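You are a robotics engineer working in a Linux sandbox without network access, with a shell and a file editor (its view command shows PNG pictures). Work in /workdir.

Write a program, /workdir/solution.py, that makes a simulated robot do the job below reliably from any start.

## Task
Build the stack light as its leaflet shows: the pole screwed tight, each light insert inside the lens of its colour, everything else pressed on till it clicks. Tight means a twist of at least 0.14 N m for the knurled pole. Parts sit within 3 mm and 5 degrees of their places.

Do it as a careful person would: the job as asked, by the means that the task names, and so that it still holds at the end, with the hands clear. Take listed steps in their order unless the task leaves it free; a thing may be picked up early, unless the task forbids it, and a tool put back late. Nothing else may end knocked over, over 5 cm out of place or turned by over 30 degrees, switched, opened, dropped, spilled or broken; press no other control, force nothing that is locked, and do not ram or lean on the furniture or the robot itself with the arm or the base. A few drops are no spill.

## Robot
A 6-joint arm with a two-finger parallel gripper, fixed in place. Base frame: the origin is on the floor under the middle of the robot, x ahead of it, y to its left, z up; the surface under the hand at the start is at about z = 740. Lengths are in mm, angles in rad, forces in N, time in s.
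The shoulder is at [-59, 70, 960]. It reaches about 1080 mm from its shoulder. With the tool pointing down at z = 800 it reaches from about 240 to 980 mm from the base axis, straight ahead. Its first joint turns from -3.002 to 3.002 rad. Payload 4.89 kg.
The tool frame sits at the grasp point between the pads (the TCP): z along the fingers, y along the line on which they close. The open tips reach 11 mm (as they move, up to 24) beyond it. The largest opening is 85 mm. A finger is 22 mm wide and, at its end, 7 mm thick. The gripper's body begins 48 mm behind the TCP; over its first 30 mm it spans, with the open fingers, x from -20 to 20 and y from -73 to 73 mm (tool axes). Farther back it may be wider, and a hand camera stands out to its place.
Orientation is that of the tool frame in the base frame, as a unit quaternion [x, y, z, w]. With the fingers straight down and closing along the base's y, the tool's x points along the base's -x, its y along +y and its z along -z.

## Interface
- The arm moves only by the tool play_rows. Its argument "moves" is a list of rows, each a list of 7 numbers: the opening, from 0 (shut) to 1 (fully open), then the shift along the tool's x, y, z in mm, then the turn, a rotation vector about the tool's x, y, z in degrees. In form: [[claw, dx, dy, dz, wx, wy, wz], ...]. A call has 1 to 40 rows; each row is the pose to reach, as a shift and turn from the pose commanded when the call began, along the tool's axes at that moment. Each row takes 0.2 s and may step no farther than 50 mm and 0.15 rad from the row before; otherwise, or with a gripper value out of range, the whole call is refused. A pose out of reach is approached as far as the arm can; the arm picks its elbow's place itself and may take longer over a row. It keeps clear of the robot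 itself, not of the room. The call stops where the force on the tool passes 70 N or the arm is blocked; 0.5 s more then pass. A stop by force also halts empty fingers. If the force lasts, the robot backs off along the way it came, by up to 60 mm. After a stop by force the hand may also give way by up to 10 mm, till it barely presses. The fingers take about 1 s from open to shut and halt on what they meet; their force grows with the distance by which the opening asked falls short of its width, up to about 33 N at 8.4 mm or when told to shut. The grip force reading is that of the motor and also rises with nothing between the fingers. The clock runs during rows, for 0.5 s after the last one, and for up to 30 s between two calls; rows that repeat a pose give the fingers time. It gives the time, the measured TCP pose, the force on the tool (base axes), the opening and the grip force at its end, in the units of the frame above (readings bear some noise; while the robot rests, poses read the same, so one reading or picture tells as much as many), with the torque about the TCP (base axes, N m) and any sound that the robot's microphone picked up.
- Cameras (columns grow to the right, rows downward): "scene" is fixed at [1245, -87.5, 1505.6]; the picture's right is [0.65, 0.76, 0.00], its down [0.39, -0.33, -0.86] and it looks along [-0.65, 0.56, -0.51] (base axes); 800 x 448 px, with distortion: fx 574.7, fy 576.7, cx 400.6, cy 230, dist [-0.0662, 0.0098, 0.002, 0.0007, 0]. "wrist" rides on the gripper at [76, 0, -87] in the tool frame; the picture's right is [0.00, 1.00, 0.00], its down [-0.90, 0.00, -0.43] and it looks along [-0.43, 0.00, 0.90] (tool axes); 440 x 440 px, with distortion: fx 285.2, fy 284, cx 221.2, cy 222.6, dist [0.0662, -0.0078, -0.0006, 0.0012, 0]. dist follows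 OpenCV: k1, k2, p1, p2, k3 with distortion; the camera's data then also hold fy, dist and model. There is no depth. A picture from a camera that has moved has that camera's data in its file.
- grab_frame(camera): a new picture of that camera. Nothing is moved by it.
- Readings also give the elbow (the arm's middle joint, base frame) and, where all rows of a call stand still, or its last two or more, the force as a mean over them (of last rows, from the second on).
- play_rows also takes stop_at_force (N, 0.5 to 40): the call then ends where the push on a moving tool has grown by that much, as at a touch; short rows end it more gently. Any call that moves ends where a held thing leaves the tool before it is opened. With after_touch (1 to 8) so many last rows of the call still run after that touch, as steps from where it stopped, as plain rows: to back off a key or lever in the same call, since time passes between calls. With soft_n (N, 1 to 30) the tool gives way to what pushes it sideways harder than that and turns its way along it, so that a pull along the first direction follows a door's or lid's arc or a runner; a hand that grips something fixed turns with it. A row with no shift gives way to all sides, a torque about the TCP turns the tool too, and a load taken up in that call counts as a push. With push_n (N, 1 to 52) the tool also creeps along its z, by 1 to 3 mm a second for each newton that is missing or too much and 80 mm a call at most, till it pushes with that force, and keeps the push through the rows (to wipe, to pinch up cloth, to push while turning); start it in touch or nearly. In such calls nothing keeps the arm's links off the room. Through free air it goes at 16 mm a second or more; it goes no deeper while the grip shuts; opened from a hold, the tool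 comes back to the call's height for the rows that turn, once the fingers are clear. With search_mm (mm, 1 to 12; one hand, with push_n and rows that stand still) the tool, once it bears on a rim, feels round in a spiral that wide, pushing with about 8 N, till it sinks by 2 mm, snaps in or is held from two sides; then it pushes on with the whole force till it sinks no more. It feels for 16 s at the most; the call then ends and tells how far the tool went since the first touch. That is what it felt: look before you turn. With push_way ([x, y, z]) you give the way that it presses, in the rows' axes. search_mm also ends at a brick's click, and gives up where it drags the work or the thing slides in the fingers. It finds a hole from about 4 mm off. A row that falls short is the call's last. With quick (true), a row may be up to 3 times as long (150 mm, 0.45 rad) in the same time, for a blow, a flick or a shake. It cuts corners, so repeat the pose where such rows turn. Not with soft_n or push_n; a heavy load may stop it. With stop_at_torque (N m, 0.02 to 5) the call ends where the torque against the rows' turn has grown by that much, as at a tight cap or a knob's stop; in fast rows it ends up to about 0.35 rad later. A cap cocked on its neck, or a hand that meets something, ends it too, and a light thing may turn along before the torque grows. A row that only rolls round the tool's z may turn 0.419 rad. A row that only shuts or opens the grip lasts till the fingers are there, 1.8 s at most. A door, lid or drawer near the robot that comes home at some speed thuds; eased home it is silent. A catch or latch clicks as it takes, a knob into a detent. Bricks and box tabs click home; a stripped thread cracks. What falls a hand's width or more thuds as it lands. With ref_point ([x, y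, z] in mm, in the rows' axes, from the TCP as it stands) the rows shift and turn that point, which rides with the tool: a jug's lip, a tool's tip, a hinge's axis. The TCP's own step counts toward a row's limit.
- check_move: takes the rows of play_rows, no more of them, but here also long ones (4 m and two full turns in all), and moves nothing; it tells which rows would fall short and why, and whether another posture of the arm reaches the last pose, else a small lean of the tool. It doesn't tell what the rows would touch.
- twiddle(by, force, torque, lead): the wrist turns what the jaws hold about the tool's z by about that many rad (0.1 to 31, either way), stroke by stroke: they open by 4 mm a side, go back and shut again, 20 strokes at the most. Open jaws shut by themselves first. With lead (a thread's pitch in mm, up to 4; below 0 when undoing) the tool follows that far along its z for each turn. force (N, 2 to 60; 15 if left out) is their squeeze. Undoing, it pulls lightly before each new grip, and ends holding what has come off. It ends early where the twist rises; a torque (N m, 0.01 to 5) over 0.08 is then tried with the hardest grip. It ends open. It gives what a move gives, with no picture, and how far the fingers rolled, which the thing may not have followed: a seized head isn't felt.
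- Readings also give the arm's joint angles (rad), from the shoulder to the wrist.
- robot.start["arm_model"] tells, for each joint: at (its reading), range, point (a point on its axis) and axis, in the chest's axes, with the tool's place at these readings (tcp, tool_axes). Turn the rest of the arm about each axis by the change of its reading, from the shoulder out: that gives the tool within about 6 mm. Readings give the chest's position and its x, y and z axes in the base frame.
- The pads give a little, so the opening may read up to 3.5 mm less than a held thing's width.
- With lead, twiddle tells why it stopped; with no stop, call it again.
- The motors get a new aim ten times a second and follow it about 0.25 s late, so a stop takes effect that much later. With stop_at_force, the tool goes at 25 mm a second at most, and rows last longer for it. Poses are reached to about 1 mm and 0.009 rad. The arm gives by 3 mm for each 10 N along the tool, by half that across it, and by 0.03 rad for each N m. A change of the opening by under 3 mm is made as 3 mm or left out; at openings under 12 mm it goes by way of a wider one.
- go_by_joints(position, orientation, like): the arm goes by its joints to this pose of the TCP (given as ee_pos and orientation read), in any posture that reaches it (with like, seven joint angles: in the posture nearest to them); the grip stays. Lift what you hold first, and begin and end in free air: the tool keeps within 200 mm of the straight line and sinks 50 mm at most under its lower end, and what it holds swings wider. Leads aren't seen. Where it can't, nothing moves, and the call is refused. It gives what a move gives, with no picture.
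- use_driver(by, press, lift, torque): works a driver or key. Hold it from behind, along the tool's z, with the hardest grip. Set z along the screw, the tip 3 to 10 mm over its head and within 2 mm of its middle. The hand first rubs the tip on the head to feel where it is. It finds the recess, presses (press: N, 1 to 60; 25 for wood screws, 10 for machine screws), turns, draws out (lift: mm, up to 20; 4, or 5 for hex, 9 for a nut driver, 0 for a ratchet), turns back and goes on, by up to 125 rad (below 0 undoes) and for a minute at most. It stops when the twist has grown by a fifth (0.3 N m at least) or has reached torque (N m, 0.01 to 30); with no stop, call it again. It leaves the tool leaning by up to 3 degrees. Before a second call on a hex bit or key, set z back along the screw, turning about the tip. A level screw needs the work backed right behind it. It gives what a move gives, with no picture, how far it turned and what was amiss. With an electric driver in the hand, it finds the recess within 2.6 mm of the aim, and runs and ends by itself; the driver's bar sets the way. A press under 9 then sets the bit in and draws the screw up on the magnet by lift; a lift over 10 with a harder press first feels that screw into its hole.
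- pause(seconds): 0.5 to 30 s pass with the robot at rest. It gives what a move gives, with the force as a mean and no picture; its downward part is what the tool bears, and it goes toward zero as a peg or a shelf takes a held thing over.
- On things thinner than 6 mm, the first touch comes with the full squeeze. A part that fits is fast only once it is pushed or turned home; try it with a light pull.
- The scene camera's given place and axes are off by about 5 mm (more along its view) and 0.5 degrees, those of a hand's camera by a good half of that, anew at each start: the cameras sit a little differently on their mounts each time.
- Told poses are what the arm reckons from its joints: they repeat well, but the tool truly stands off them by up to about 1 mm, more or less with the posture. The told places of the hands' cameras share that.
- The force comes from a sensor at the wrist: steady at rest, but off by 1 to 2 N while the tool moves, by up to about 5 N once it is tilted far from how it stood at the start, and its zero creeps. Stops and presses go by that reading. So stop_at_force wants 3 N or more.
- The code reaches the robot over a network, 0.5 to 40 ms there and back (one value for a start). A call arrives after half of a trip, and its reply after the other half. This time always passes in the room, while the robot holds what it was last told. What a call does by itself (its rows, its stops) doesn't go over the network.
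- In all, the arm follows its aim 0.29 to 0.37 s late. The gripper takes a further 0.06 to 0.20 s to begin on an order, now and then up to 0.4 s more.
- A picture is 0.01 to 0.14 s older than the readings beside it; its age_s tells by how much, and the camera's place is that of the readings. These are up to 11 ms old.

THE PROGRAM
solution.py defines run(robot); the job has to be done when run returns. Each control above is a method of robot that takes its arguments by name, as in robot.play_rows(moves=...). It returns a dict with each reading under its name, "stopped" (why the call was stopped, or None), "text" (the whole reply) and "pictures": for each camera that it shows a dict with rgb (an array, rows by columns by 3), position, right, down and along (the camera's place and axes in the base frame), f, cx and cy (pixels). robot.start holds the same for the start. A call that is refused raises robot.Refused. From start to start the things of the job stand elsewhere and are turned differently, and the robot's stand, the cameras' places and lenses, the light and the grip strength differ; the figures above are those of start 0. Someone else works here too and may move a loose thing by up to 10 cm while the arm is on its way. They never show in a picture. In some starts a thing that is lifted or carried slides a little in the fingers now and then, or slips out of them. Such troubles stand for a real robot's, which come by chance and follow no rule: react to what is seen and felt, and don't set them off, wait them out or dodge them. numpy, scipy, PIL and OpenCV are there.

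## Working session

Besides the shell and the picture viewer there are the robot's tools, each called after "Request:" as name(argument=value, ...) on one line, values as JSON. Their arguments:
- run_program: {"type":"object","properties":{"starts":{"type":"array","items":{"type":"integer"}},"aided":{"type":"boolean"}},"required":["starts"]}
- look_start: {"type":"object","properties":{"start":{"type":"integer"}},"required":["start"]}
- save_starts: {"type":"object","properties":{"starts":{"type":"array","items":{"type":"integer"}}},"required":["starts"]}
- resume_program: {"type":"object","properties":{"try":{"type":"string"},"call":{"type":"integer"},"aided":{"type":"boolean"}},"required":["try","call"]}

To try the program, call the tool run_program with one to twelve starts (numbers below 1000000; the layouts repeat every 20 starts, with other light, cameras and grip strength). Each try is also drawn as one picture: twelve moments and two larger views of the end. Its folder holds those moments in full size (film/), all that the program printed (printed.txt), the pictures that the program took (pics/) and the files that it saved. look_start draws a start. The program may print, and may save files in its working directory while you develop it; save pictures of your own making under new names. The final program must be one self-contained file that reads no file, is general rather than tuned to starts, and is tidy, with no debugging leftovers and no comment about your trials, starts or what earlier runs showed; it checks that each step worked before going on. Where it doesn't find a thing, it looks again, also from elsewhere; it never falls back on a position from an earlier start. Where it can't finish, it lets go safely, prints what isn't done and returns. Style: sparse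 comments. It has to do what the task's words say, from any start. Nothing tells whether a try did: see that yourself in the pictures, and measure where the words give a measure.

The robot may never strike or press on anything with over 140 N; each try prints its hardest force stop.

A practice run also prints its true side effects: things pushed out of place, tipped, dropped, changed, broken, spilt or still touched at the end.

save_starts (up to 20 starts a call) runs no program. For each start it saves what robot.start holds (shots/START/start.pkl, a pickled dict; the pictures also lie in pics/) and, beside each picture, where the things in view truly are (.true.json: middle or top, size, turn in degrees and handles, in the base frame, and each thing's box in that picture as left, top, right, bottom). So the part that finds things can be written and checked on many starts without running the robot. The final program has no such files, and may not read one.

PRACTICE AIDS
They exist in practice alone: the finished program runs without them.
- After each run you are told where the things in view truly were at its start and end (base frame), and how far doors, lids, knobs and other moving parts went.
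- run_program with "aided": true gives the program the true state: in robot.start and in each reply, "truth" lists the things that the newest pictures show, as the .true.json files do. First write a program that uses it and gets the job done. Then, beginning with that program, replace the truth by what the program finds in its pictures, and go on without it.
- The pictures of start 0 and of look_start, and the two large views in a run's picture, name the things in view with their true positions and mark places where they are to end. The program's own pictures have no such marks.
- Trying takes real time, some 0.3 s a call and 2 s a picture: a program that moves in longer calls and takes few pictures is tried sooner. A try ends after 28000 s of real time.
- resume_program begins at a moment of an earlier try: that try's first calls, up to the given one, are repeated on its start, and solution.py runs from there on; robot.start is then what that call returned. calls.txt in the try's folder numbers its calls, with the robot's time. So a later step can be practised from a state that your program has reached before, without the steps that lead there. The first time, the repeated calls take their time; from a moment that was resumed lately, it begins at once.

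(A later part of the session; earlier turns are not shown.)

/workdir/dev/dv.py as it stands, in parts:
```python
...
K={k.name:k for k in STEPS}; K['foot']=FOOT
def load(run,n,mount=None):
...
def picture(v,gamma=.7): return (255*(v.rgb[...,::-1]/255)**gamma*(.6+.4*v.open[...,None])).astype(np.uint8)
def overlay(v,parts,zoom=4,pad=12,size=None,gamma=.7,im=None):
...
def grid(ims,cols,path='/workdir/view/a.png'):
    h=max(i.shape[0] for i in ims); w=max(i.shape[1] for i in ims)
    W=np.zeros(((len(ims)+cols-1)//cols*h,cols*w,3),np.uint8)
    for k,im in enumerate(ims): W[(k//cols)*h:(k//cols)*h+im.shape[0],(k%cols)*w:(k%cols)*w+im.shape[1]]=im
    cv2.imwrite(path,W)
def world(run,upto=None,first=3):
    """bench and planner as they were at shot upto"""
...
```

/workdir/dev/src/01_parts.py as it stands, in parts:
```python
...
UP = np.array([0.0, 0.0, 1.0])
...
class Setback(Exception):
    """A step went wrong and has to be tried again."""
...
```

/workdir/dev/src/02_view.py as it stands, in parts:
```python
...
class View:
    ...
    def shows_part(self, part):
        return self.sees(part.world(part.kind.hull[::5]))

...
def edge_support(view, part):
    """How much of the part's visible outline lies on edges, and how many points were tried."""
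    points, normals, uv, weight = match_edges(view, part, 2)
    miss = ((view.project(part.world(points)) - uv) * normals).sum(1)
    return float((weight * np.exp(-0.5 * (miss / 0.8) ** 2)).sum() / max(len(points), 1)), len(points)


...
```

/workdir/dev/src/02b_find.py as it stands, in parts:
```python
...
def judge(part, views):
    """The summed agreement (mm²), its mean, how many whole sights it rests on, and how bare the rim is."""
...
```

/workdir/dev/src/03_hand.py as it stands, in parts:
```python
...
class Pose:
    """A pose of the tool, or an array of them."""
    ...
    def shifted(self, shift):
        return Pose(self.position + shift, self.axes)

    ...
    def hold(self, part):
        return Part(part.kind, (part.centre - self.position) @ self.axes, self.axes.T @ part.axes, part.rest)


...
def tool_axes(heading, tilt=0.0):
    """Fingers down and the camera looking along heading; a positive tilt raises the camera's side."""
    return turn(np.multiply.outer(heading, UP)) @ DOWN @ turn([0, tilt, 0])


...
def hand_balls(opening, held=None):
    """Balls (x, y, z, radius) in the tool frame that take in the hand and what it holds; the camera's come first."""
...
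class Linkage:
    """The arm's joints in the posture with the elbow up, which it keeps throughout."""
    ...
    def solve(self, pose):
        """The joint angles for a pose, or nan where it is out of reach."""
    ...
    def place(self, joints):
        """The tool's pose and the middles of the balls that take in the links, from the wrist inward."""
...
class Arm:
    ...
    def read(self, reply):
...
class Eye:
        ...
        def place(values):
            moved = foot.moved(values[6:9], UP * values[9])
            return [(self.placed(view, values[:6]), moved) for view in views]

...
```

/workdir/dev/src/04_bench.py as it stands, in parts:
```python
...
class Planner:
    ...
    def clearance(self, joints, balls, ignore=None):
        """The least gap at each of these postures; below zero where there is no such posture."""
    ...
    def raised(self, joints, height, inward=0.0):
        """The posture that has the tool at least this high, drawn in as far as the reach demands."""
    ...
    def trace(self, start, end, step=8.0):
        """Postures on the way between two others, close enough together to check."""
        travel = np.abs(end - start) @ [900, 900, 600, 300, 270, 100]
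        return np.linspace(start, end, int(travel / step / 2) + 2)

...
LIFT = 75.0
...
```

```bash
cd /workdir && for d in runs/014_*; do echo $d; grep -A7 "'push_n': [23]" $d/log.txt | grep -E "^   #" | grep -v press | awk '{print}' | python -c "
import sys,re
out=[]
for l in sys.stdin:
    m=re.search(r'p \[(.*?)\] F \[(.*?)\]',l)
    if not m: continue
    z=m[1].split()[2]; F=m[2].split()
    tag='PUSH' if re.search(r\"'push_n': [234]\",l) else ''
    if tag: out.append('\n')
    out.append(f\"{z}/{F[2]}\"+(f'({F[0]},{F[1]})' if tag else '')+('*' if 'snap' in l else '')+('POP' if 'pop' in l else ''))
print(' '.join(out))
"; done | head -70
```

```text
runs/014_start10

 831.7/25.3(-3.4,-7.6)* 831.8/4.7 831.8/-0.9 831.8/0.9 831.9/0.5 886.6/0.1 
 874.8/16.8(-1.6,-4.)* 874.8/3.6 874.8/-2.3 874.8/2. 873.5/-0. 925.7/-0.5 
 869.1/24.8(-2.,-6.)* 869.2/5.2 869.2/-0.5 869.2/1.9 868.3/-0.3 946./-0.6 
 916.8/17.1(-1.7,-3.6)* 916.8/3.6 916.9/0.2 916.9/2.3 916./0.4 968./-1.1 
 911.1/24.8(-2.1,-5.6)* 911.2/5.2 911.3/-0.3 911.3/2.1 910.1/0.1 987.7/-1.4 
 958.9/16.8(-1.7,-3.4)* 959./3.5 959./-3.4 959./-1.7 959./-1.4 1010.3/-1.1 
 949.5/23.6(-0.5,-3.1)* 949.6/4. 949.6/-0.7 949.6/1.8 948.5/0.2 1030.3/-0.6 
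 982.9/23.4(-1.,-3.5)* 983./5.3 983.1/0.1 983./2.3 982./0.2 1039.5/-0.6
runs/014_start3

 831.2/24.8(-3.9,-5.6)* 831.2/4.8 831.2/-2.2 831.2/2.4 830.1/0.5 887.2/-0.7 
 874.9/16.8(-1.5,-3.)* 874.9/3.4 874.9/-1.5 874.9/2.8 873.7/0.8 925.6/-0.3 
 861.6/20.8(-1.6,-3.1)* 861.7/3.8 861.7/-2.1 861.7/0.2 861.3/0.3 946.7/-0.2 
 916.5/16.6(-1.6,-2.7)* 916.6/3.5 916.6/-2.5 916.6/0. 916.6/0.1 967.9/-0.4 
 908.8/23.9(-2.6,-4.1)* 908.8/4.9 908.9/-1.8 908.8/2.8 907.8/1.2 988.2/-0.3 
 959./16.6(-0.7,-2.3)* 959.1/3.6 959.1/-1.5 959.1/2.9 958./0.6 1009.5/-0.1 
 945.9/20.9(-1.5,-3.)* 946./3.9 946./-1.9 946./0. 946./0.5 1031./-0.2 
 982.8/23.3(-0.9,-1.9)* 982.9/5. 982.9/-2. 982.9/0. 981.6/0.4 1039.6/-0.6
runs/014_start4

 827./22.8(-1.8,-4.1)* 827.1/4.1 827.1/-0.8 827.1/0.8 826.9/0.4 888.1/-0.2 
 874.2/16.9(-0.5,-1.4)* 874.3/3.9 874.3/-1.6 874.3/0.2 874.4/0.2 926.5/-0.3 
 859.6/20.4(-1.2,-2.7)* 859.6/3.9 859.6/-1.7 859.6/0. 858.4/-0. 945.6/-0.3 
 916.8/16.7(-1.,-2.3)* 916.9/3.3 916.9/-1.9 916.9/0.2 916.9/0.5 968.8/-0.4 
 898.1/17.8(-0.6,-1.6)* 898.2/4.1 898.2/-1.4 898.2/0.4 898.2/0.5 988.5/-0.2 
 959./16.7(-0.7,-0.9)* 959.1/3.2 959.1/-1.7 959./0.2 958.1/0.4 1010.4/-0.3 
 977.1/23.1(-0.9,-1.9) 977.3/5.2 1009.6/0.2 
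 939.3/17.2(-0.8,-0.5)* 939.4/3.7 939.4/-2. 939.4/0.3 939.5/0.1 1030.4/-0.2 
 980.4/21.8(-0.5,-0.7) 980.7/5.1 980.7/-1.9 980.7/0. 980.7/0.4 1040.4/0.1
runs/014_start5

 828.5/23.6(-3.1,-4.8)* 828.5/4.2 828.6/-4.3 828.5/-0.1 828.6/0.6 887.7/-0.4 
 877.2/17.(-1.7,-2.6)* 877.3/3.1 877.3/-2. 877.3/0.3 877.3/0.6 925.6/0. 
 869.1/24.(-1.6,-2.8)* 869.2/4.3 869.2/-1.6 869.2/-0.4 869.2/0.6 946.9/0.4 
 916.6/16.8(-1.9,-2.1)* 916.6/3.4 916.6/-4.3 916.6/-2.5 916.6/0.2 968.8/-0.3 
 898.9/17.9(-1.6,-2.8)* 899./4. 899./-2.1 899./-0.2 898.7/0.4 988.5/0. 
 958./16.6(-1.3,-1.8)* 958.1/3.2 958.1/-1.9 958.1/0. 958.1/0.3 1009.8/-0.1 
 950.5/20.8(-0.2,-0.8)* 950.6/4.7 951.1/-0.2 951./1.8 949.8/0.7 1030.8/-0.2 
 981.8/22.8(-0.5,-1.2)* 981.9/5.3 981.9/-1.6 981.9/2.3 980.8/0.6 1039.8/-0.7
runs/014_start6

 825.1/22.2(-2.6,-5.)* 825.1/3.5 825.1/-4.5 825.1/-0.4 825.1/0.1 887.9/-0.6 
 874.4/16.9(-4.,-2.7)* 874.5/3.1 874.5/-1.2 874.4/0.8 874.5/0.7 926.2/0. 
 894.1/24.(-3.1,-4.9) 894.4/4.4 926.5/-0.1 
 856.4/18.9(-1.4,-1.6)* 856.5/3.7 856.5/-1.6 856.5/0.5 856./0.6 947.3/-0.7 
 916.7/16.8(-1.7,-3.3)* 916.7/3.4 916.8/0.5 916.8/2.7 915.8/0.8 967./-0.4 
 903.2/21.5(-0.8,-3.2)* 903.1/4. 903.2/-0.5 903.1/2.8 902./0.8 988.2/-0.5 
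 959.3/17.1(-0.9,-2.6)* 959.3/3.4 959.4/-1.4 959.4/2.7 958./0.6 1010./-0.8 
 941./19.2(-0.6,-1.1)* 941.1/4.5 940.9/0.3 940.9/2.4 939.7/0.8 1029.1/-0.4 
 982./23.4(-2.1,-3.6)* 982.1/5. 982.1/0.4 982.1/2.6 981.1/0.7POP 1039.4/-0.7
runs/014_start7

 827.9/23.1(-3.4,-5.5)* 827.9/4.4 827.9/-0.2 827.9/1.9 827.2/0.1 886.4/-0.8 
 874.9/16.9(-2.3,-3.)* 874.9/3.4 874.9/-2.5 874.9/1.5 873.8/-0.5 925.9/-0.8 
 855.8/18.(-2.2,-2.2)* 855.9/4. 855.9/-1.3 855.9/0.3 855.8/-0.2 946.7/-1.3 
 916.6/16.6(-2.1,-2.8)* 916.6/3.6 916.6/-0.1 916.6/2.2 915.6/0.2 967.4/-0.8 
 935.9/22.6(-2.8,-3.1) 936.1/5.2 967.6/-0.9 
 906.8/22.4(-2.2,-3.9)* 906.9/4.4 906.9/-2.6 907./-0.9 906.8/-0.3 988.5/-0.9 
 958.8/16.7(-1.3,-1.5)* 958.8/3.5 958.8/-0. 958.8/2.3 957.7/0.1 1009.5/-0.9 
 939.8/17.6(-0.3,-1.8)* 939.9/3.9 939.9/0.1 939.9/2.2 938.7/-0.2 1030.7/-0.7 
 982.9/22.7(-0.7,-2.1)* 983./5.3 983./-2.2 983./1.6 982.1/0. 1039.6/-0.9
runs/014_start8

 832.2/25.3(-3.9,-6.3)* 832.3/4.8 832.3/-2.2 832.2/-0.3 832.2/0.2 887.8/-0.2 
 874.8/16.6(-1.9,-2.7)* 874.9/3.9 874.9/-1.4 874.9/2.4 873.8/0.5 925.8/-0.3 
 864.7/23.3(-2.9,-4.8)* 864.7/4.4 864.8/-4.4 864.8/-3. 864.8/-0.3 946.7/-0.4 
 917.1/16.5(-1.9,-2.8)* 917.2/3.4 917.2/-1.9 917.2/0. 917.2/0.5 968.1/0.1 
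 911.1/25.2(-3.2,-3.9)* 911.2/5.2 911.2/-2. 911.2/0.1 910.2/0.3 988./0.4 
```

```bash
cd /workdir && c() { sed -n "$2p" runs/$1/log.txt | sed -E "s/stopped in row ([0-9]+): the force.*/STOP \1/; s/\{'stopped in row.*//" | cut -c1-220; echo; }; c 014_start8 505,522; c 014_start9 36,60;  c 014_start9 150,185; python - <<'EOF'
import glob,pickle
for f in sorted(glob.glob('runs/014_start6/shot0[34]*.pkl')):
    s=pickle.load(open(f,'rb')); print(f[-7:-4],[(t['name'][:8],t['centre'],t['tilt']) for t in s['truth'] if t['centre'][2]>780 and abs(t['centre'][0]-320)<5 and 'leaf' not in t['name']])
EOF
```

```text
fit red lens
handle red lens False
approach red lens False
   #296 rows1  t 610.4 p [ 370.4  674.8 1010.3] F [-0.2 -0.1  0.1] M [-0.01, -0.07, -0.01] w 59.5 0.1  
   #297 rows7  t 612.7 p [286.8 822.8 899.7] F [ 0.3 -0.5  0.3] M [0.05, 0.05, 0.0] w 59.5 0.0  
   #298 rows4  t 614.2 p [286.8 823.3 847.6] F [-0.3  0.   0.3] M [0.0, -0.03, 0.0] w 59.5 0.1  
look red lens
   #300 shot 40
  = look <red lens up [287.  823.4 766. ] h0 err [-0.   0.4 -0. ] tilt 0> <top cover down [181.6 740.8 748.5] h0 err [ 1.6 -1.2  0.5] tilt 0>  [0.6s]
  = approach (G(P[287.  823.4 772.9] h90 t0.00 w45.4 c0.9), None, None)  [0.8s]
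pick G(P[287.  823.4 772.9] h90 t0.00 w45.4 c0.9)
   #301 rows2  t 616.9 p [286.6 822.9 828.7] F [-0.5 -0.2  0.4] M [0.03, -0.07, 0.0] w 59.5 0.1  
   #302 rows14 {'stop_at_force': 5} t 620.3 p [287.3 823.5 773.8] F [0.  0.2 0.6] M [-0.03, 0.0, 0.0] w 59.5 0.1  {'the forearm leant on something, up to 7 N': ''}
      miss [0.3 0.1 0.9] [ 0.1  0.1 -0.1]
   #303 rows1  t 622.3 p [287.5 823.6 774. ] F [0.5 0.2 2.8] M [0.19, -0.03, -0.02] w 45.6 39.4  {'the forearm leant on something, up to 8 N': ''}
   #304 rows7  t 624.4 p [286.9 823.4 847.6] F [-0.4 -0.5  0. ] M [0.06, -0.05, -0.02] w 45.6 38.6  
  = pick  [0.3 0.  8. ] upright -0.1 err [-0.1  0.1  0.6] tilt 0 [0.0s]
mount red lens

look knurled pole
   #41 shot 14
  = look <orange lens up [606.7 515.  766. ] h0 err [ 0.7 -1.   0. ] tilt 0> <knurled pole side [503.9 645.6 754.4] h171 err [-1.1 -0.4  0.4] tilt 97> <red light insert side [796.3 375.5 749. ] h-66 err [ 3.3 -3.5  0. ] 
  = approach (G(P[486.9 648.2 767.8] h-9 t-0.68 w22 c1.6), P[377.4 636.7 783.4] h-195 t1.01, up)  [1.1s]
pick G(P[486.9 648.2 767.8] h-9 t-0.68 w22 c1.6)
   #42 rows2  t 68.6 p [468.  651.6 821.8] F [ 1.3 -0.5  2.5] M [0.1, 0.4, 0.06] w 36.0 0.0  
   #43 rows14 {'stop_at_force': 5} t 72.1 p [487.2 648.3 768.7] F [ 1.1 -0.3  2.7] M [0.07, 0.38, 0.01] w 36.0 0.1  
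      miss [0.3 0.1 0.9] [ 0.2  0.2 -0.1]
   #44 rows1  t 73.3 p [487.2 648.4 768.9] F [ 1.7 -0.5  2.7] M [0.07, 0.41, 0.02] w 22.1 27.8  
   #45 rows7  t 75.4 p [487. 648. 843.] F [1.9 0.  1.8] M [0.05, 0.45, -0.03] w 22.1 27.7  
  = pick  [-4.   0.  21.9] upright 58.1 err [-1.3 -0.6 -0.5] tilt 97 [0.0s]
put P[377.4 636.7 783.4] h-195 t1.01 up
   put raised Setback('there is no clear way')
   handle raised Setback('there is no clear way')
put_back
put P[375.8 632.7 783. ] h-180 t1.01 up
   put raised Setback('there is no clear way')
put P[505.4 372.2 783. ] h30 t1.01 up
   #46 rows5  t 79.1 p [486.3 648.  959.9] F [ 1.5 -0.4  2.2] M [0.1, 0.44, 0.02] w 22.1 28.0  
   #47 rows18  t 83.4 p [505.9 372.4 960.2] F [ 1.3 -0.2 -0.8] M [-0.02, 0.11, -0.12] w 22.1 27.9  
   #48 rows5  t 85.0 p [506.3 372.4 857.1] F [ 0.9 -0.7 -0.8] M [0.03, 0.07, -0.12] w 22.1 27.6  
check_hold
   #50 shot 15
  = check_hold V [-4.   0.  21.9] upright 58.1 err [-0.1  0.1  0.5] tilt 0 [0.0s]
look

  = mount   [0.2s]
  = handle   [1.2s]
  = fit   [1.5s]
fit green light insert
handle green light insert False
approach green light insert False
   #101 rows1  t 256.4 p [491.8 534.  888.1] F [-0.9  0.1 -0. ] M [0.01, -0.15, 0.02] w 31.6 0.0  
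   #102 rows3  t 257.6 p [491.3 533.8 900.3] F [-0.4 -0.1 -0.3] M [0.02, -0.05, 0.01] w 31.6 0.1  
   #103 rows8  t 259.9 p [407.8 734.2 899.9] F [-0.8 -0.6  0.5] M [0.1, -0.14, 0.0] w 31.6 0.1  
   #104 rows4  t 261.3 p [408.3 733.8 841.3] F [-0.7  0.1  0.7] M [0.0, -0.09, 0.02] w 31.6 0.1  
look green light insert
   #106 shot 20
  = look   [0.9s]
find green light insert
   #107 rows6  t 265.1 p [381.4 708.4 985.1] F [-0.1 -0.5  0.1] M [0.08, 0.0, 0.01] w 31.6 0.1  
look green light insert
   #109 shot 21
  = look <green light insert side [405.  731.3 749. ] h41 err [-0.   0.3  0. ] tilt 90>  [0.8s]
  = find   [0.8s]
   #110 rows1  t 268.7 p [381.6 708.4 984.8] F [-0.3 -0.1  0. ] M [-0.01, -0.04, 0.0] w 31.6 0.1  
   #111 rows6  t 270.6 p [407.9 734.4 840.6] F [-0.2 -0.2  0.9] M [0.03, -0.03, 0.01] w 31.6 0.1  
look green light insert
   #113 shot 22
  = look   [0.8s]
find green light insert
   #114 rows6  t 274.3 p [381.6 707.6 985.2] F [-0.4  0.3 -0.2] M [-0.03, -0.05, 0.01] w 31.6 0.1  
look green light insert
   #116 shot 23
  = look <green light insert side [405.2 730.9 749. ] h42 err [ 0.2 -0.1  0. ] tilt 90>  [0.5s]
  = find   [0.5s]
   #117 rows1  t 277.2 p [381.7 707.6 985. ] F [-0.3  0.2 -0.2] M [-0.01, -0.06, 0.0] w 31.6 0.0  
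   #118 rows6  t 279.0 p [408.5 734.  841.7] F [-0.3  0.   0.5] M [0.02, -0.04, 0.01] w 31.6 0.1  
look green light insert
   #120 shot 24
  = look   [0.7s]
find green light insert

030 [('knurled ', [320.0, 625.0, 788.0], 0), ('black te', [320.0, 625.0, 825.0], 0), ('green li', [320.0, 625.0, 854.0], 0), ('green le', [320.0, 625.0, 862.0], 0)]
031 [('knurled ', [320.0, 625.0, 788.0], 0), ('black te', [320.0, 625.0, 825.0], 0), ('green li', [320.0, 625.0, 854.0], 0), ('green le', [320.0, 625.0, 862.0], 0)]
032 [('knurled ', [320.0, 625.0, 788.0], 0), ('black te', [320.0, 625.0, 825.0], 0), ('green li', [320.0, 625.0, 854.0], 0), ('green le', [320.0, 625.0, 862.0], 0), ('orange l', [320.0, 625.0, 928.0], 0)]
033 [('knurled ', [320.0, 625.0, 788.0], 0), ('black te', [320.0, 625.0, 825.0], 0), ('green li', [320.0, 625.0, 854.0], 0), ('green le', [320.0, 625.0, 862.0], 0), ('orange l', [320.0, 625.0, 896.0], 0)]
034 [('knurled ', [320.0, 625.0, 788.0], 0), ('black te', [320.0, 625.0, 825.0], 0), ('green li', [320.0, 625.0, 854.0], 0), ('green le', [320.0, 625.0, 862.0], 0), ('orange l', [320.0, 625.0, 896.0], 0), ('orange l', [321.0, 625.0, 962.0], 0)]
035 [('knurled ', [320.0, 625.0, 788.0], 0), ('black te', [320.0, 625.0, 825.0], 0), ('green li', [320.0, 625.0, 854.0], 0), ('green le', [320.0, 625.0, 862.0], 0), ('orange l', [320.0, 625.0, 896.0], 0), ('orange l', [320.0, 625.0, 904.0], 0)]
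036 [('knurled ', [320.0, 625.0, 788.0], 0), ('black te', [320.0, 625.0, 825.0], 0), ('green li', [320.0, 625.0, 854.0], 0), ('green le', [320.0, 625.0, 862.0], 0), ('orange l', [320.0, 625.0, 896.0], 0), ('orange l', [320.0, 625.0, 904.0], 0)]
037 [('knurled ', [320.0, 625.0, 788.0], 0), ('black te', [320.0, 625.0, 825.0], 0), ('green li', [320.0, 625.0, 854.0], 0), ('green le', [320.0, 625.0, 862.0], 0), ('orange l', [320.0, 625.0, 896.0], 0), ('orange l', [320.0, 625.0, 904.0], 0)]
038 [('knurled ', [320.0, 625.0, 788.0], 0), ('black te', [320.0, 625.0, 825.0], 0), ('green li', [320.0, 625.0, 854.0], 0), ('green le', [320.0, 625.0, 862.0], 0), ('orange l', [320.0, 625.0, 896.0], 0), ('orange l', [320.0, 625.0, 904.0], 0), ('red ligh', [320.0, 625.0, 970.0], 0)]
039 [('knurled ', [320.0, 625.0, 788.0], 0), ('black te', [320.0, 625.0, 825.0], 0), ('green li', [320.0, 625.0, 854.0], 0), ('green le', [320.0, 625.0, 862.0], 0), ('orange l', [320.0, 625.0, 896.0], 0), ('orange l', [320.0, 625.0, 904.0], 0), ('red ligh', [320.0, 625.0, 938.0], 0)]
040 [('knurled ', [320.0, 625.0, 788.0], 0), ('black te', [320.0, 625.0, 825.0], 0), ('green li', [320.0, 625.0, 854.0], 0), ('green le', [320.0, 625.0, 862.0], 0), ('orange l', [320.0, 625.0, 896.0], 0), ('orange l', [320.0, 625.0, 904.0], 0), ('red ligh', [320.0, 625.0, 938.0], 0), ('red lens', [320.0, 625.0, 1005.0], 0)]
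041 [('knurled ', [320.0, 625.0, 788.0], 0), ('black te', [320.0, 625.0, 825.0], 0), ('green li', [320.0, 625.0, 854.0], 0), ('green le', [320.0, 625.0, 862.0], 0), ('orange l', [320.0, 625.0, 896.0], 0), ('orange l', [320.0, 625.0, 904.0], 0), ('red ligh', [320.0, 625.0, 938.0], 0), ('red lens', [320.0, 625.0, 946.0], 0)]
042 [('knurled ', [320.0, 625.0, 788.0], 0), ('black te', [320.0, 625.0, 825.0], 0), ('green li', [320.0, 625.0, 854.0], 0), ('green le', [320.0, 625.0, 862.0], 0), ('orange l', [320.0, 625.0, 896.0], 0), ('orange l', [320.0, 625.0, 904.0], 0), ('red ligh', [320.0, 625.0, 938.0], 0), ('red lens', [320.0, 625.0, 946.0], 0)]
043 [('knurled ', [320.0, 625.0, 788.0], 0), ('black te', [320.0, 625.0, 825.0], 0), ('green li', [320.0, 625.0, 854.0], 0), ('green le', [320.0, 625.0, 862.0], 0), ('orange l', [320.0, 625.0, 896.0], 0), ('orange l', [320.0, 625.0, 904.0], 0), ('red ligh', [320.0, 625.0, 938.0], 0), ('red lens', [320.0, 625.0, 946.0], 0), ('black to', [319.0, 625.0, 1005.0], 0)]
```

```bash
cd /workdir && cat > solution.py <<'EOF'
import numpy as np, cv2
def run(robot):
    print(robot.start['joint angles'],robot.start['elbow'],robot.start['ee_pos'])
    p=robot.grab_frame(camera='scene')['pictures']['scene']
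    cv2.imwrite('s.png',cv2.resize(np.asarray(p['rgb'])[...,::-1].astype(np.uint8),None,fx=2,fy=2,interpolation=cv2.INTER_CUBIC))
    print(p['position'])
EOF
```

```text
(no output)
```

Request:
resume_program(try="014_start8", call=302)

```text
start 8: the program ran to its end; ended at 620 s after 1 calls; force stops 0; side effects: light red insert is still touched; picture: runs/015_start8/film.png
truly, at the start (base frame, mm): knurled pole middle [455.0, 552.0, 754.0], turned -30.0 degrees; black terminal base middle [40.0, 787.0, 761.0], turned -111.0 degrees; green light insert middle [359.0, 544.0, 749.0], turned -175.0 degrees; green lens middle [533.0, 800.0, 766.0], turned -86.0 degrees; orange light insert middle [363.0, 788.0, 749.0], turned -57.0 degrees; orange lens middle [461.0, 764.0, 766.0], turned 137.0 degrees; red light insert middle [263.0, 712.0, 749.0], turned 89.0 degrees; red lens middle [287.0, 823.0, 766.0], turned 60.0 degrees; black top cover middle [180.0, 742.0, 748.0], turned -144.0 degrees
truly, at the end (base frame, mm): knurled pole middle [370.0, 675.0, 788.0], turned 10.0 degrees; black terminal base middle [370.0, 675.0, 825.0], turned -141.0 degrees; green lens middle [370.0, 675.0, 862.0], turned -131.0 degrees; orange lens middle [370.0, 675.0, 904.0], turned 137.0 degrees; red lens middle [287.0, 823.0, 766.0], turned 60.0 degrees; black top cover middle [180.0, 742.0, 748.0], turned -144.0 degrees; stack light leaflet middle [370.0, 984.0, 873.0], turned 0.0 degrees; black thumb nut middle [12.0, 645.0, 747.0], turned -90.0 degrees; red suction cup middle [-40.0, 725.0, 755.0], turned -90.0 degrees; brass cup holder middle [-50.0, 670.0, 763.0], turned -90.0 degrees; brass cup holder middle [-50.0, 615.0, 763.0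], turned -90.0 degrees; red suction cup middle [-105.0, 725.0, 755.0], turned -90.0 degrees; brass cup holder middle [-110.0, 670.0, 763.0], turned -90.0 degrees; red suction cup middle [-140.0, 785.0, 755.0], turned -90.0 degrees
[1.143, 1.093, 0.0, 0.843, 1.937, 1.571, -0.426] [210.0, 346.1, 1156.1] [287.1, 823.6, 774.1]
[ -87.8  256.2 1624.3]
```

View /workdir/runs/015_start8/s.png

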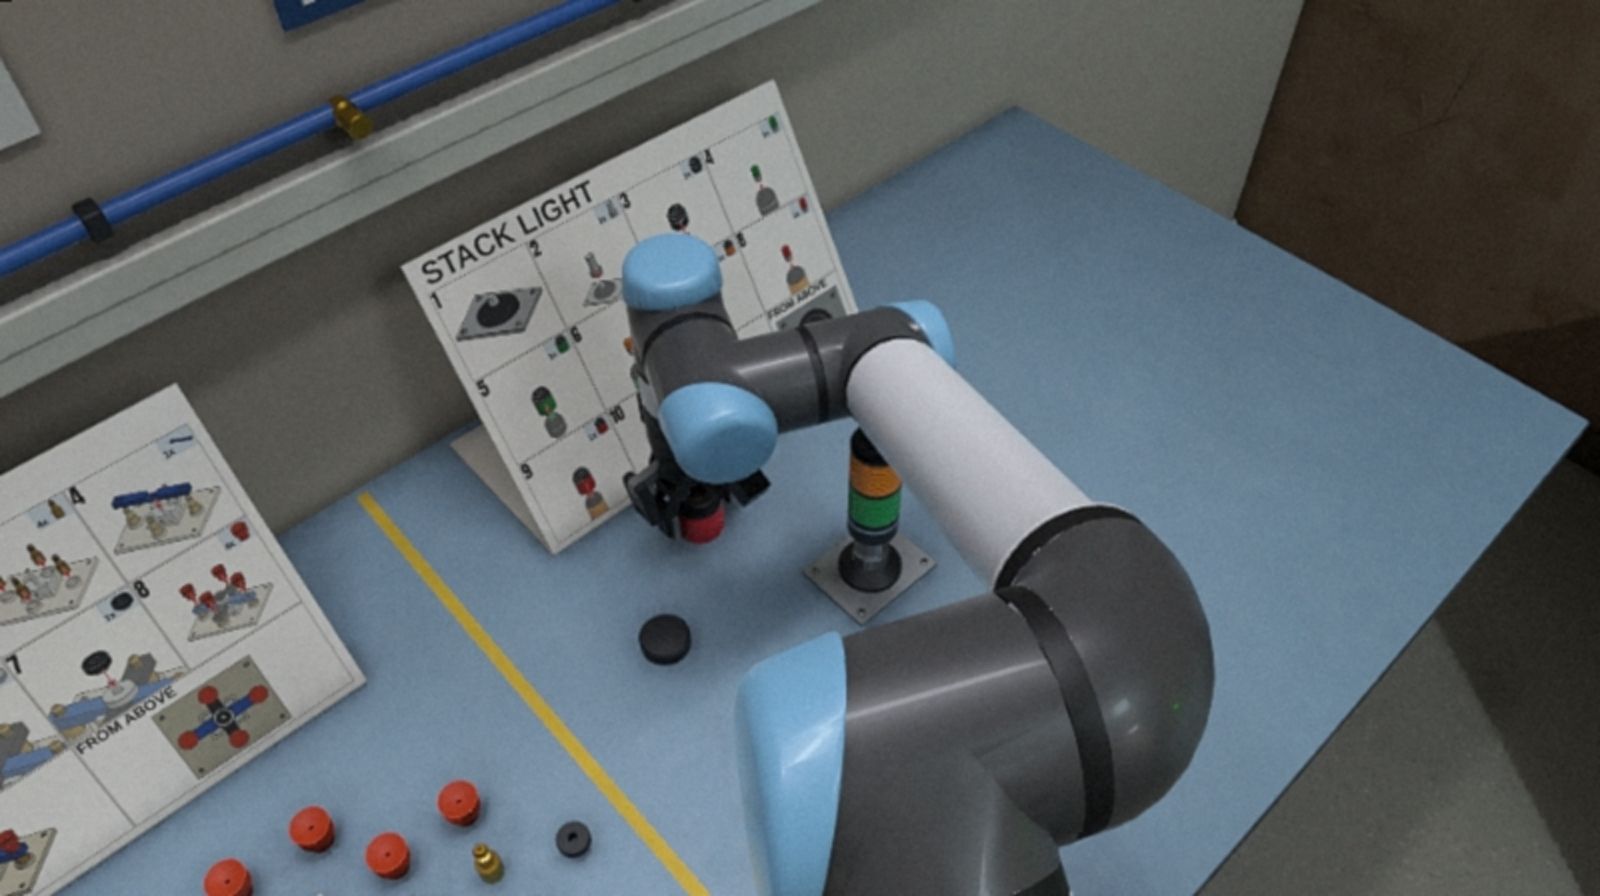

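```bash
cd /workdir && cat > dev/t1.py <<'EOF'
exec(open('dev/dv.py').read())
L=Linkage(pickle.load(open('runs/014_start8/start.pkl','rb')))
j=np.array([1.143, 1.093, 0.843, 1.937, 1.571, -0.426])
p,l=L.place(j); print(p.position); print(np.c_[l,Linkage.LINK_RADII, np.linalg.norm(l-[370,675,954],axis=1)])
EOF
python dev/t1.py
```

```text
[288.22 823.41 773.59]
[[ 377.61  672.48 1015.49   50.     62.01]
 [ 327.57  695.3  1015.49   50.     77.42]
 [ 277.53  718.12 1015.49   50.    119.13]
 [ 236.22  709.48 1015.47   50.    151.21]
 [ 254.89  750.42 1015.51   50.    150.74]
 [ 271.48  786.82 1015.55   50.    161.24]
 [ 346.95  646.21 1029.49   48.     84.02]
 [ 328.72  606.22 1046.3    48.    122.28]
 [ 308.97  562.9  1064.5    48.    168.83]
 [ 286.17  512.92 1085.51   48.    224.93]
 [ 263.38  462.93 1106.51   48.    282.14]
 [ 240.59  412.94 1127.52   48.    339.89]
 [ 288.06  823.19 1040.59   50.    190.19]
 [ 288.09  823.22 1000.59   50.    175.64]
 [ 210.2   346.3  1155.52   64.    417.36]
 [  28.38  263.29 1077.35   64.    549.02]
 [  59.69  331.97 1116.44   64.    490.25]
 [  91.01  400.65 1155.52   64.    440.14]]
```

```bash
cd /workdir && cat > dev/t1.py <<'EOF'
exec(open('dev/dv.py').read())
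import re
for run in ('014_start9','014_start10','014_start5','014_start6','014_start7'):
    L=open(f'runs/{run}/log.txt').read().split('\n')
    for i,l in enumerate(L):
        if "put raised Setback('there is no clear" in l:
            def P(s):
                m=re.search(r'P\[(.*?)\] h(\S+) t([-0-9.]+)',s); return Pose(np.array(m[1].split(),float),tool_axes(np.radians(float(m[2])),float(m[3])))
            goal=P(L[i-1]).shifted(LIFT*UP); k=max(j for j in range(i) if L[j].startswith('pick G')); st=P(L[k]).shifted(LIFT*UP)
            shot=int([x for x in L[:i] if ' shot ' in x][-1].split()[-1]); name=[x for x in L[:i] if x.startswith('handle')][-1][7:].rsplit(' ',1)[0]
            B,H,v=world('runs/'+run,shot); B.loose=dict(B.loose); part=B.loose.pop(K[name]); held=P(L[k]).hold(part)
            balls=hand_balls(K[name].width,held); a,b=H.linkage.solve(st),H.linkage.solve(goal)
            print(run,name,a,b,H.clearance(np.array([a,b]),balls))
            for h in (0,160,290):
                over=[H.raised(j,740+h) for j in (a,b)]; J=np.vstack([H.trace(x,y) for x,y in zip([a,*over],[*over,b])])
                c=H.clearance(J,balls); pose,links=H.linkage.place(J); cen=pose.world(balls[:,:3])
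                own=np.linalg.norm(cen[:, :2, None] - links[:, None, :9], axis=-1).min((1, 2)) - 72
                print('   ',h,c.min().round(),'at',c.argmin(),len(c),'own',own.min().round(),J[c.argmin()])
v=load('runs/014_start9',20); p=load('runs/014_start9',22).loose[K['green light insert']]
print(judge(p,[v]),edge_support(v,p),v.shows_part(p))
grid([picture(v),overlay(v,[p],size=440,pad=30)],2)
EOF
python dev/t1.py
```

```text
014_start9 knurled pole [0.99 0.83 1.42 2.57 2.18 1.05] [ 1.21  0.82  1.53  2.52  2.57 -1.76] [68.4  42.82]
    0 -10.0 at 30 47 own -10.0 [ 1.14  0.83  1.5   2.54  2.44 -0.82]
    160 -10.0 at 37 59 own -10.0 [ 1.14  0.76  1.48  2.45  2.44 -0.82]
    290 -10.0 at 56 97 own -10.0 [ 1.14  0.6   1.38  2.19  2.44 -0.82]
014_start9 knurled pole [0.99 0.83 1.42 2.57 2.18 1.05] [ 1.19  0.82  1.69  3.04  2.47 -2.22] [68.4 64.5]
    0 -1.0 at 35 62 own -1.0 [ 1.11  0.82  1.58  2.84  2.35 -0.84]
    160 -1.0 at 43 75 own -1.0 [ 1.11  0.74  1.57  2.76  2.35 -0.87]
    290 -1.0 at 63 117 own -1.0 [ 1.11  0.57  1.47  2.49  2.35 -0.84]
014_start10 knurled pole [ 1.05  0.84  1.65  2.91  2.51 -2.08] [0.94 0.66 1.75 2.86 2.11 0.81] [62.27 64.82]
    0 1.0 at 21 51 own 1.0 [ 1.01  0.77  1.69  2.89  2.34 -0.88]
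    160 1.0 at 28 61 own 1.0 [ 1.01  0.68  1.68  2.79  2.34 -0.87]
    290 1.0 at 45 97 own 1.0 [ 1.01  0.49  1.59  2.52  2.34 -0.88]
014_start5 knurled pole [0.88 0.83 1.51 2.93 1.93 0.48] [ 1.04  1.04  1.03  2.09  2.58 -1.59] [61.32 29.73]
    0 -1.0 at 57 84 own -1.0 [ 0.99  0.98  1.17  2.34  2.38 -0.96]
    160 -1.0 at 65 96 own -1.0 [ 0.99  0.92  1.16  2.26  2.38 -0.97]
    290 -1.0 at 85 133 own -1.0 [ 0.99  0.79  1.04  2.02  2.38 -0.97]
014_start6 green light insert [1.37 0.87 1.16 1.91 2.13 1.8 ] [ 1.5   0.88  1.42  2.42  2.57 -1.7 ] [73.47 38.24]
    0 -11.0 at 45 63 own -11.0 [ 1.47  0.88  1.36  2.29  2.45 -0.79]
    160 -11.0 at 53 77 own -11.0 [ 1.47  0.81  1.34  2.19  2.46 -0.81]
    290 -11.0 at 77 121 own -11.0 [ 1.47  0.67  1.21  1.93  2.46 -0.83]
014_start7 green light insert [1.39 1.03 0.77 1.35 1.94 2.5 ] [ 1.56  0.88  1.41  2.31  2.57 -1.6 ] [71.21 30.31]
    0 -10.0 at 81 102 own -10.0 [ 1.52  0.91  1.29  2.13  2.45 -0.84]
    160 -10.0 at 93 121 own -10.0 [ 1.52  0.83  1.27  2.04  2.45 -0.84]
    290 -10.0 at 111 158 own -10.0 [ 1.52  0.69  1.15  1.78  2.45 -0.83]
014_start7 red light insert [1.41 0.96 0.93 1.54 2.03 2.27] [ 1.54  0.86  1.59  2.87  2.51 -2.07] [73.47 54.98]
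    0 -3.0 at 72 103 own -3.0 [ 1.51  0.89  1.4   2.49  2.37 -0.83]
    160 -3.0 at 83 122 own -3.0 [ 1.51  0.8   1.39  2.4   2.38 -0.86]
    290 -3.0 at 115 177 own -3.0 [ 1.51  0.66  1.26  2.12  2.38 -0.86]
(np.float64(698.6878515550576), np.float64(1.2673952480434347), 1.0, np.float64(0.998691295061195)) (0.3795046217714922, 95) 1.0
```

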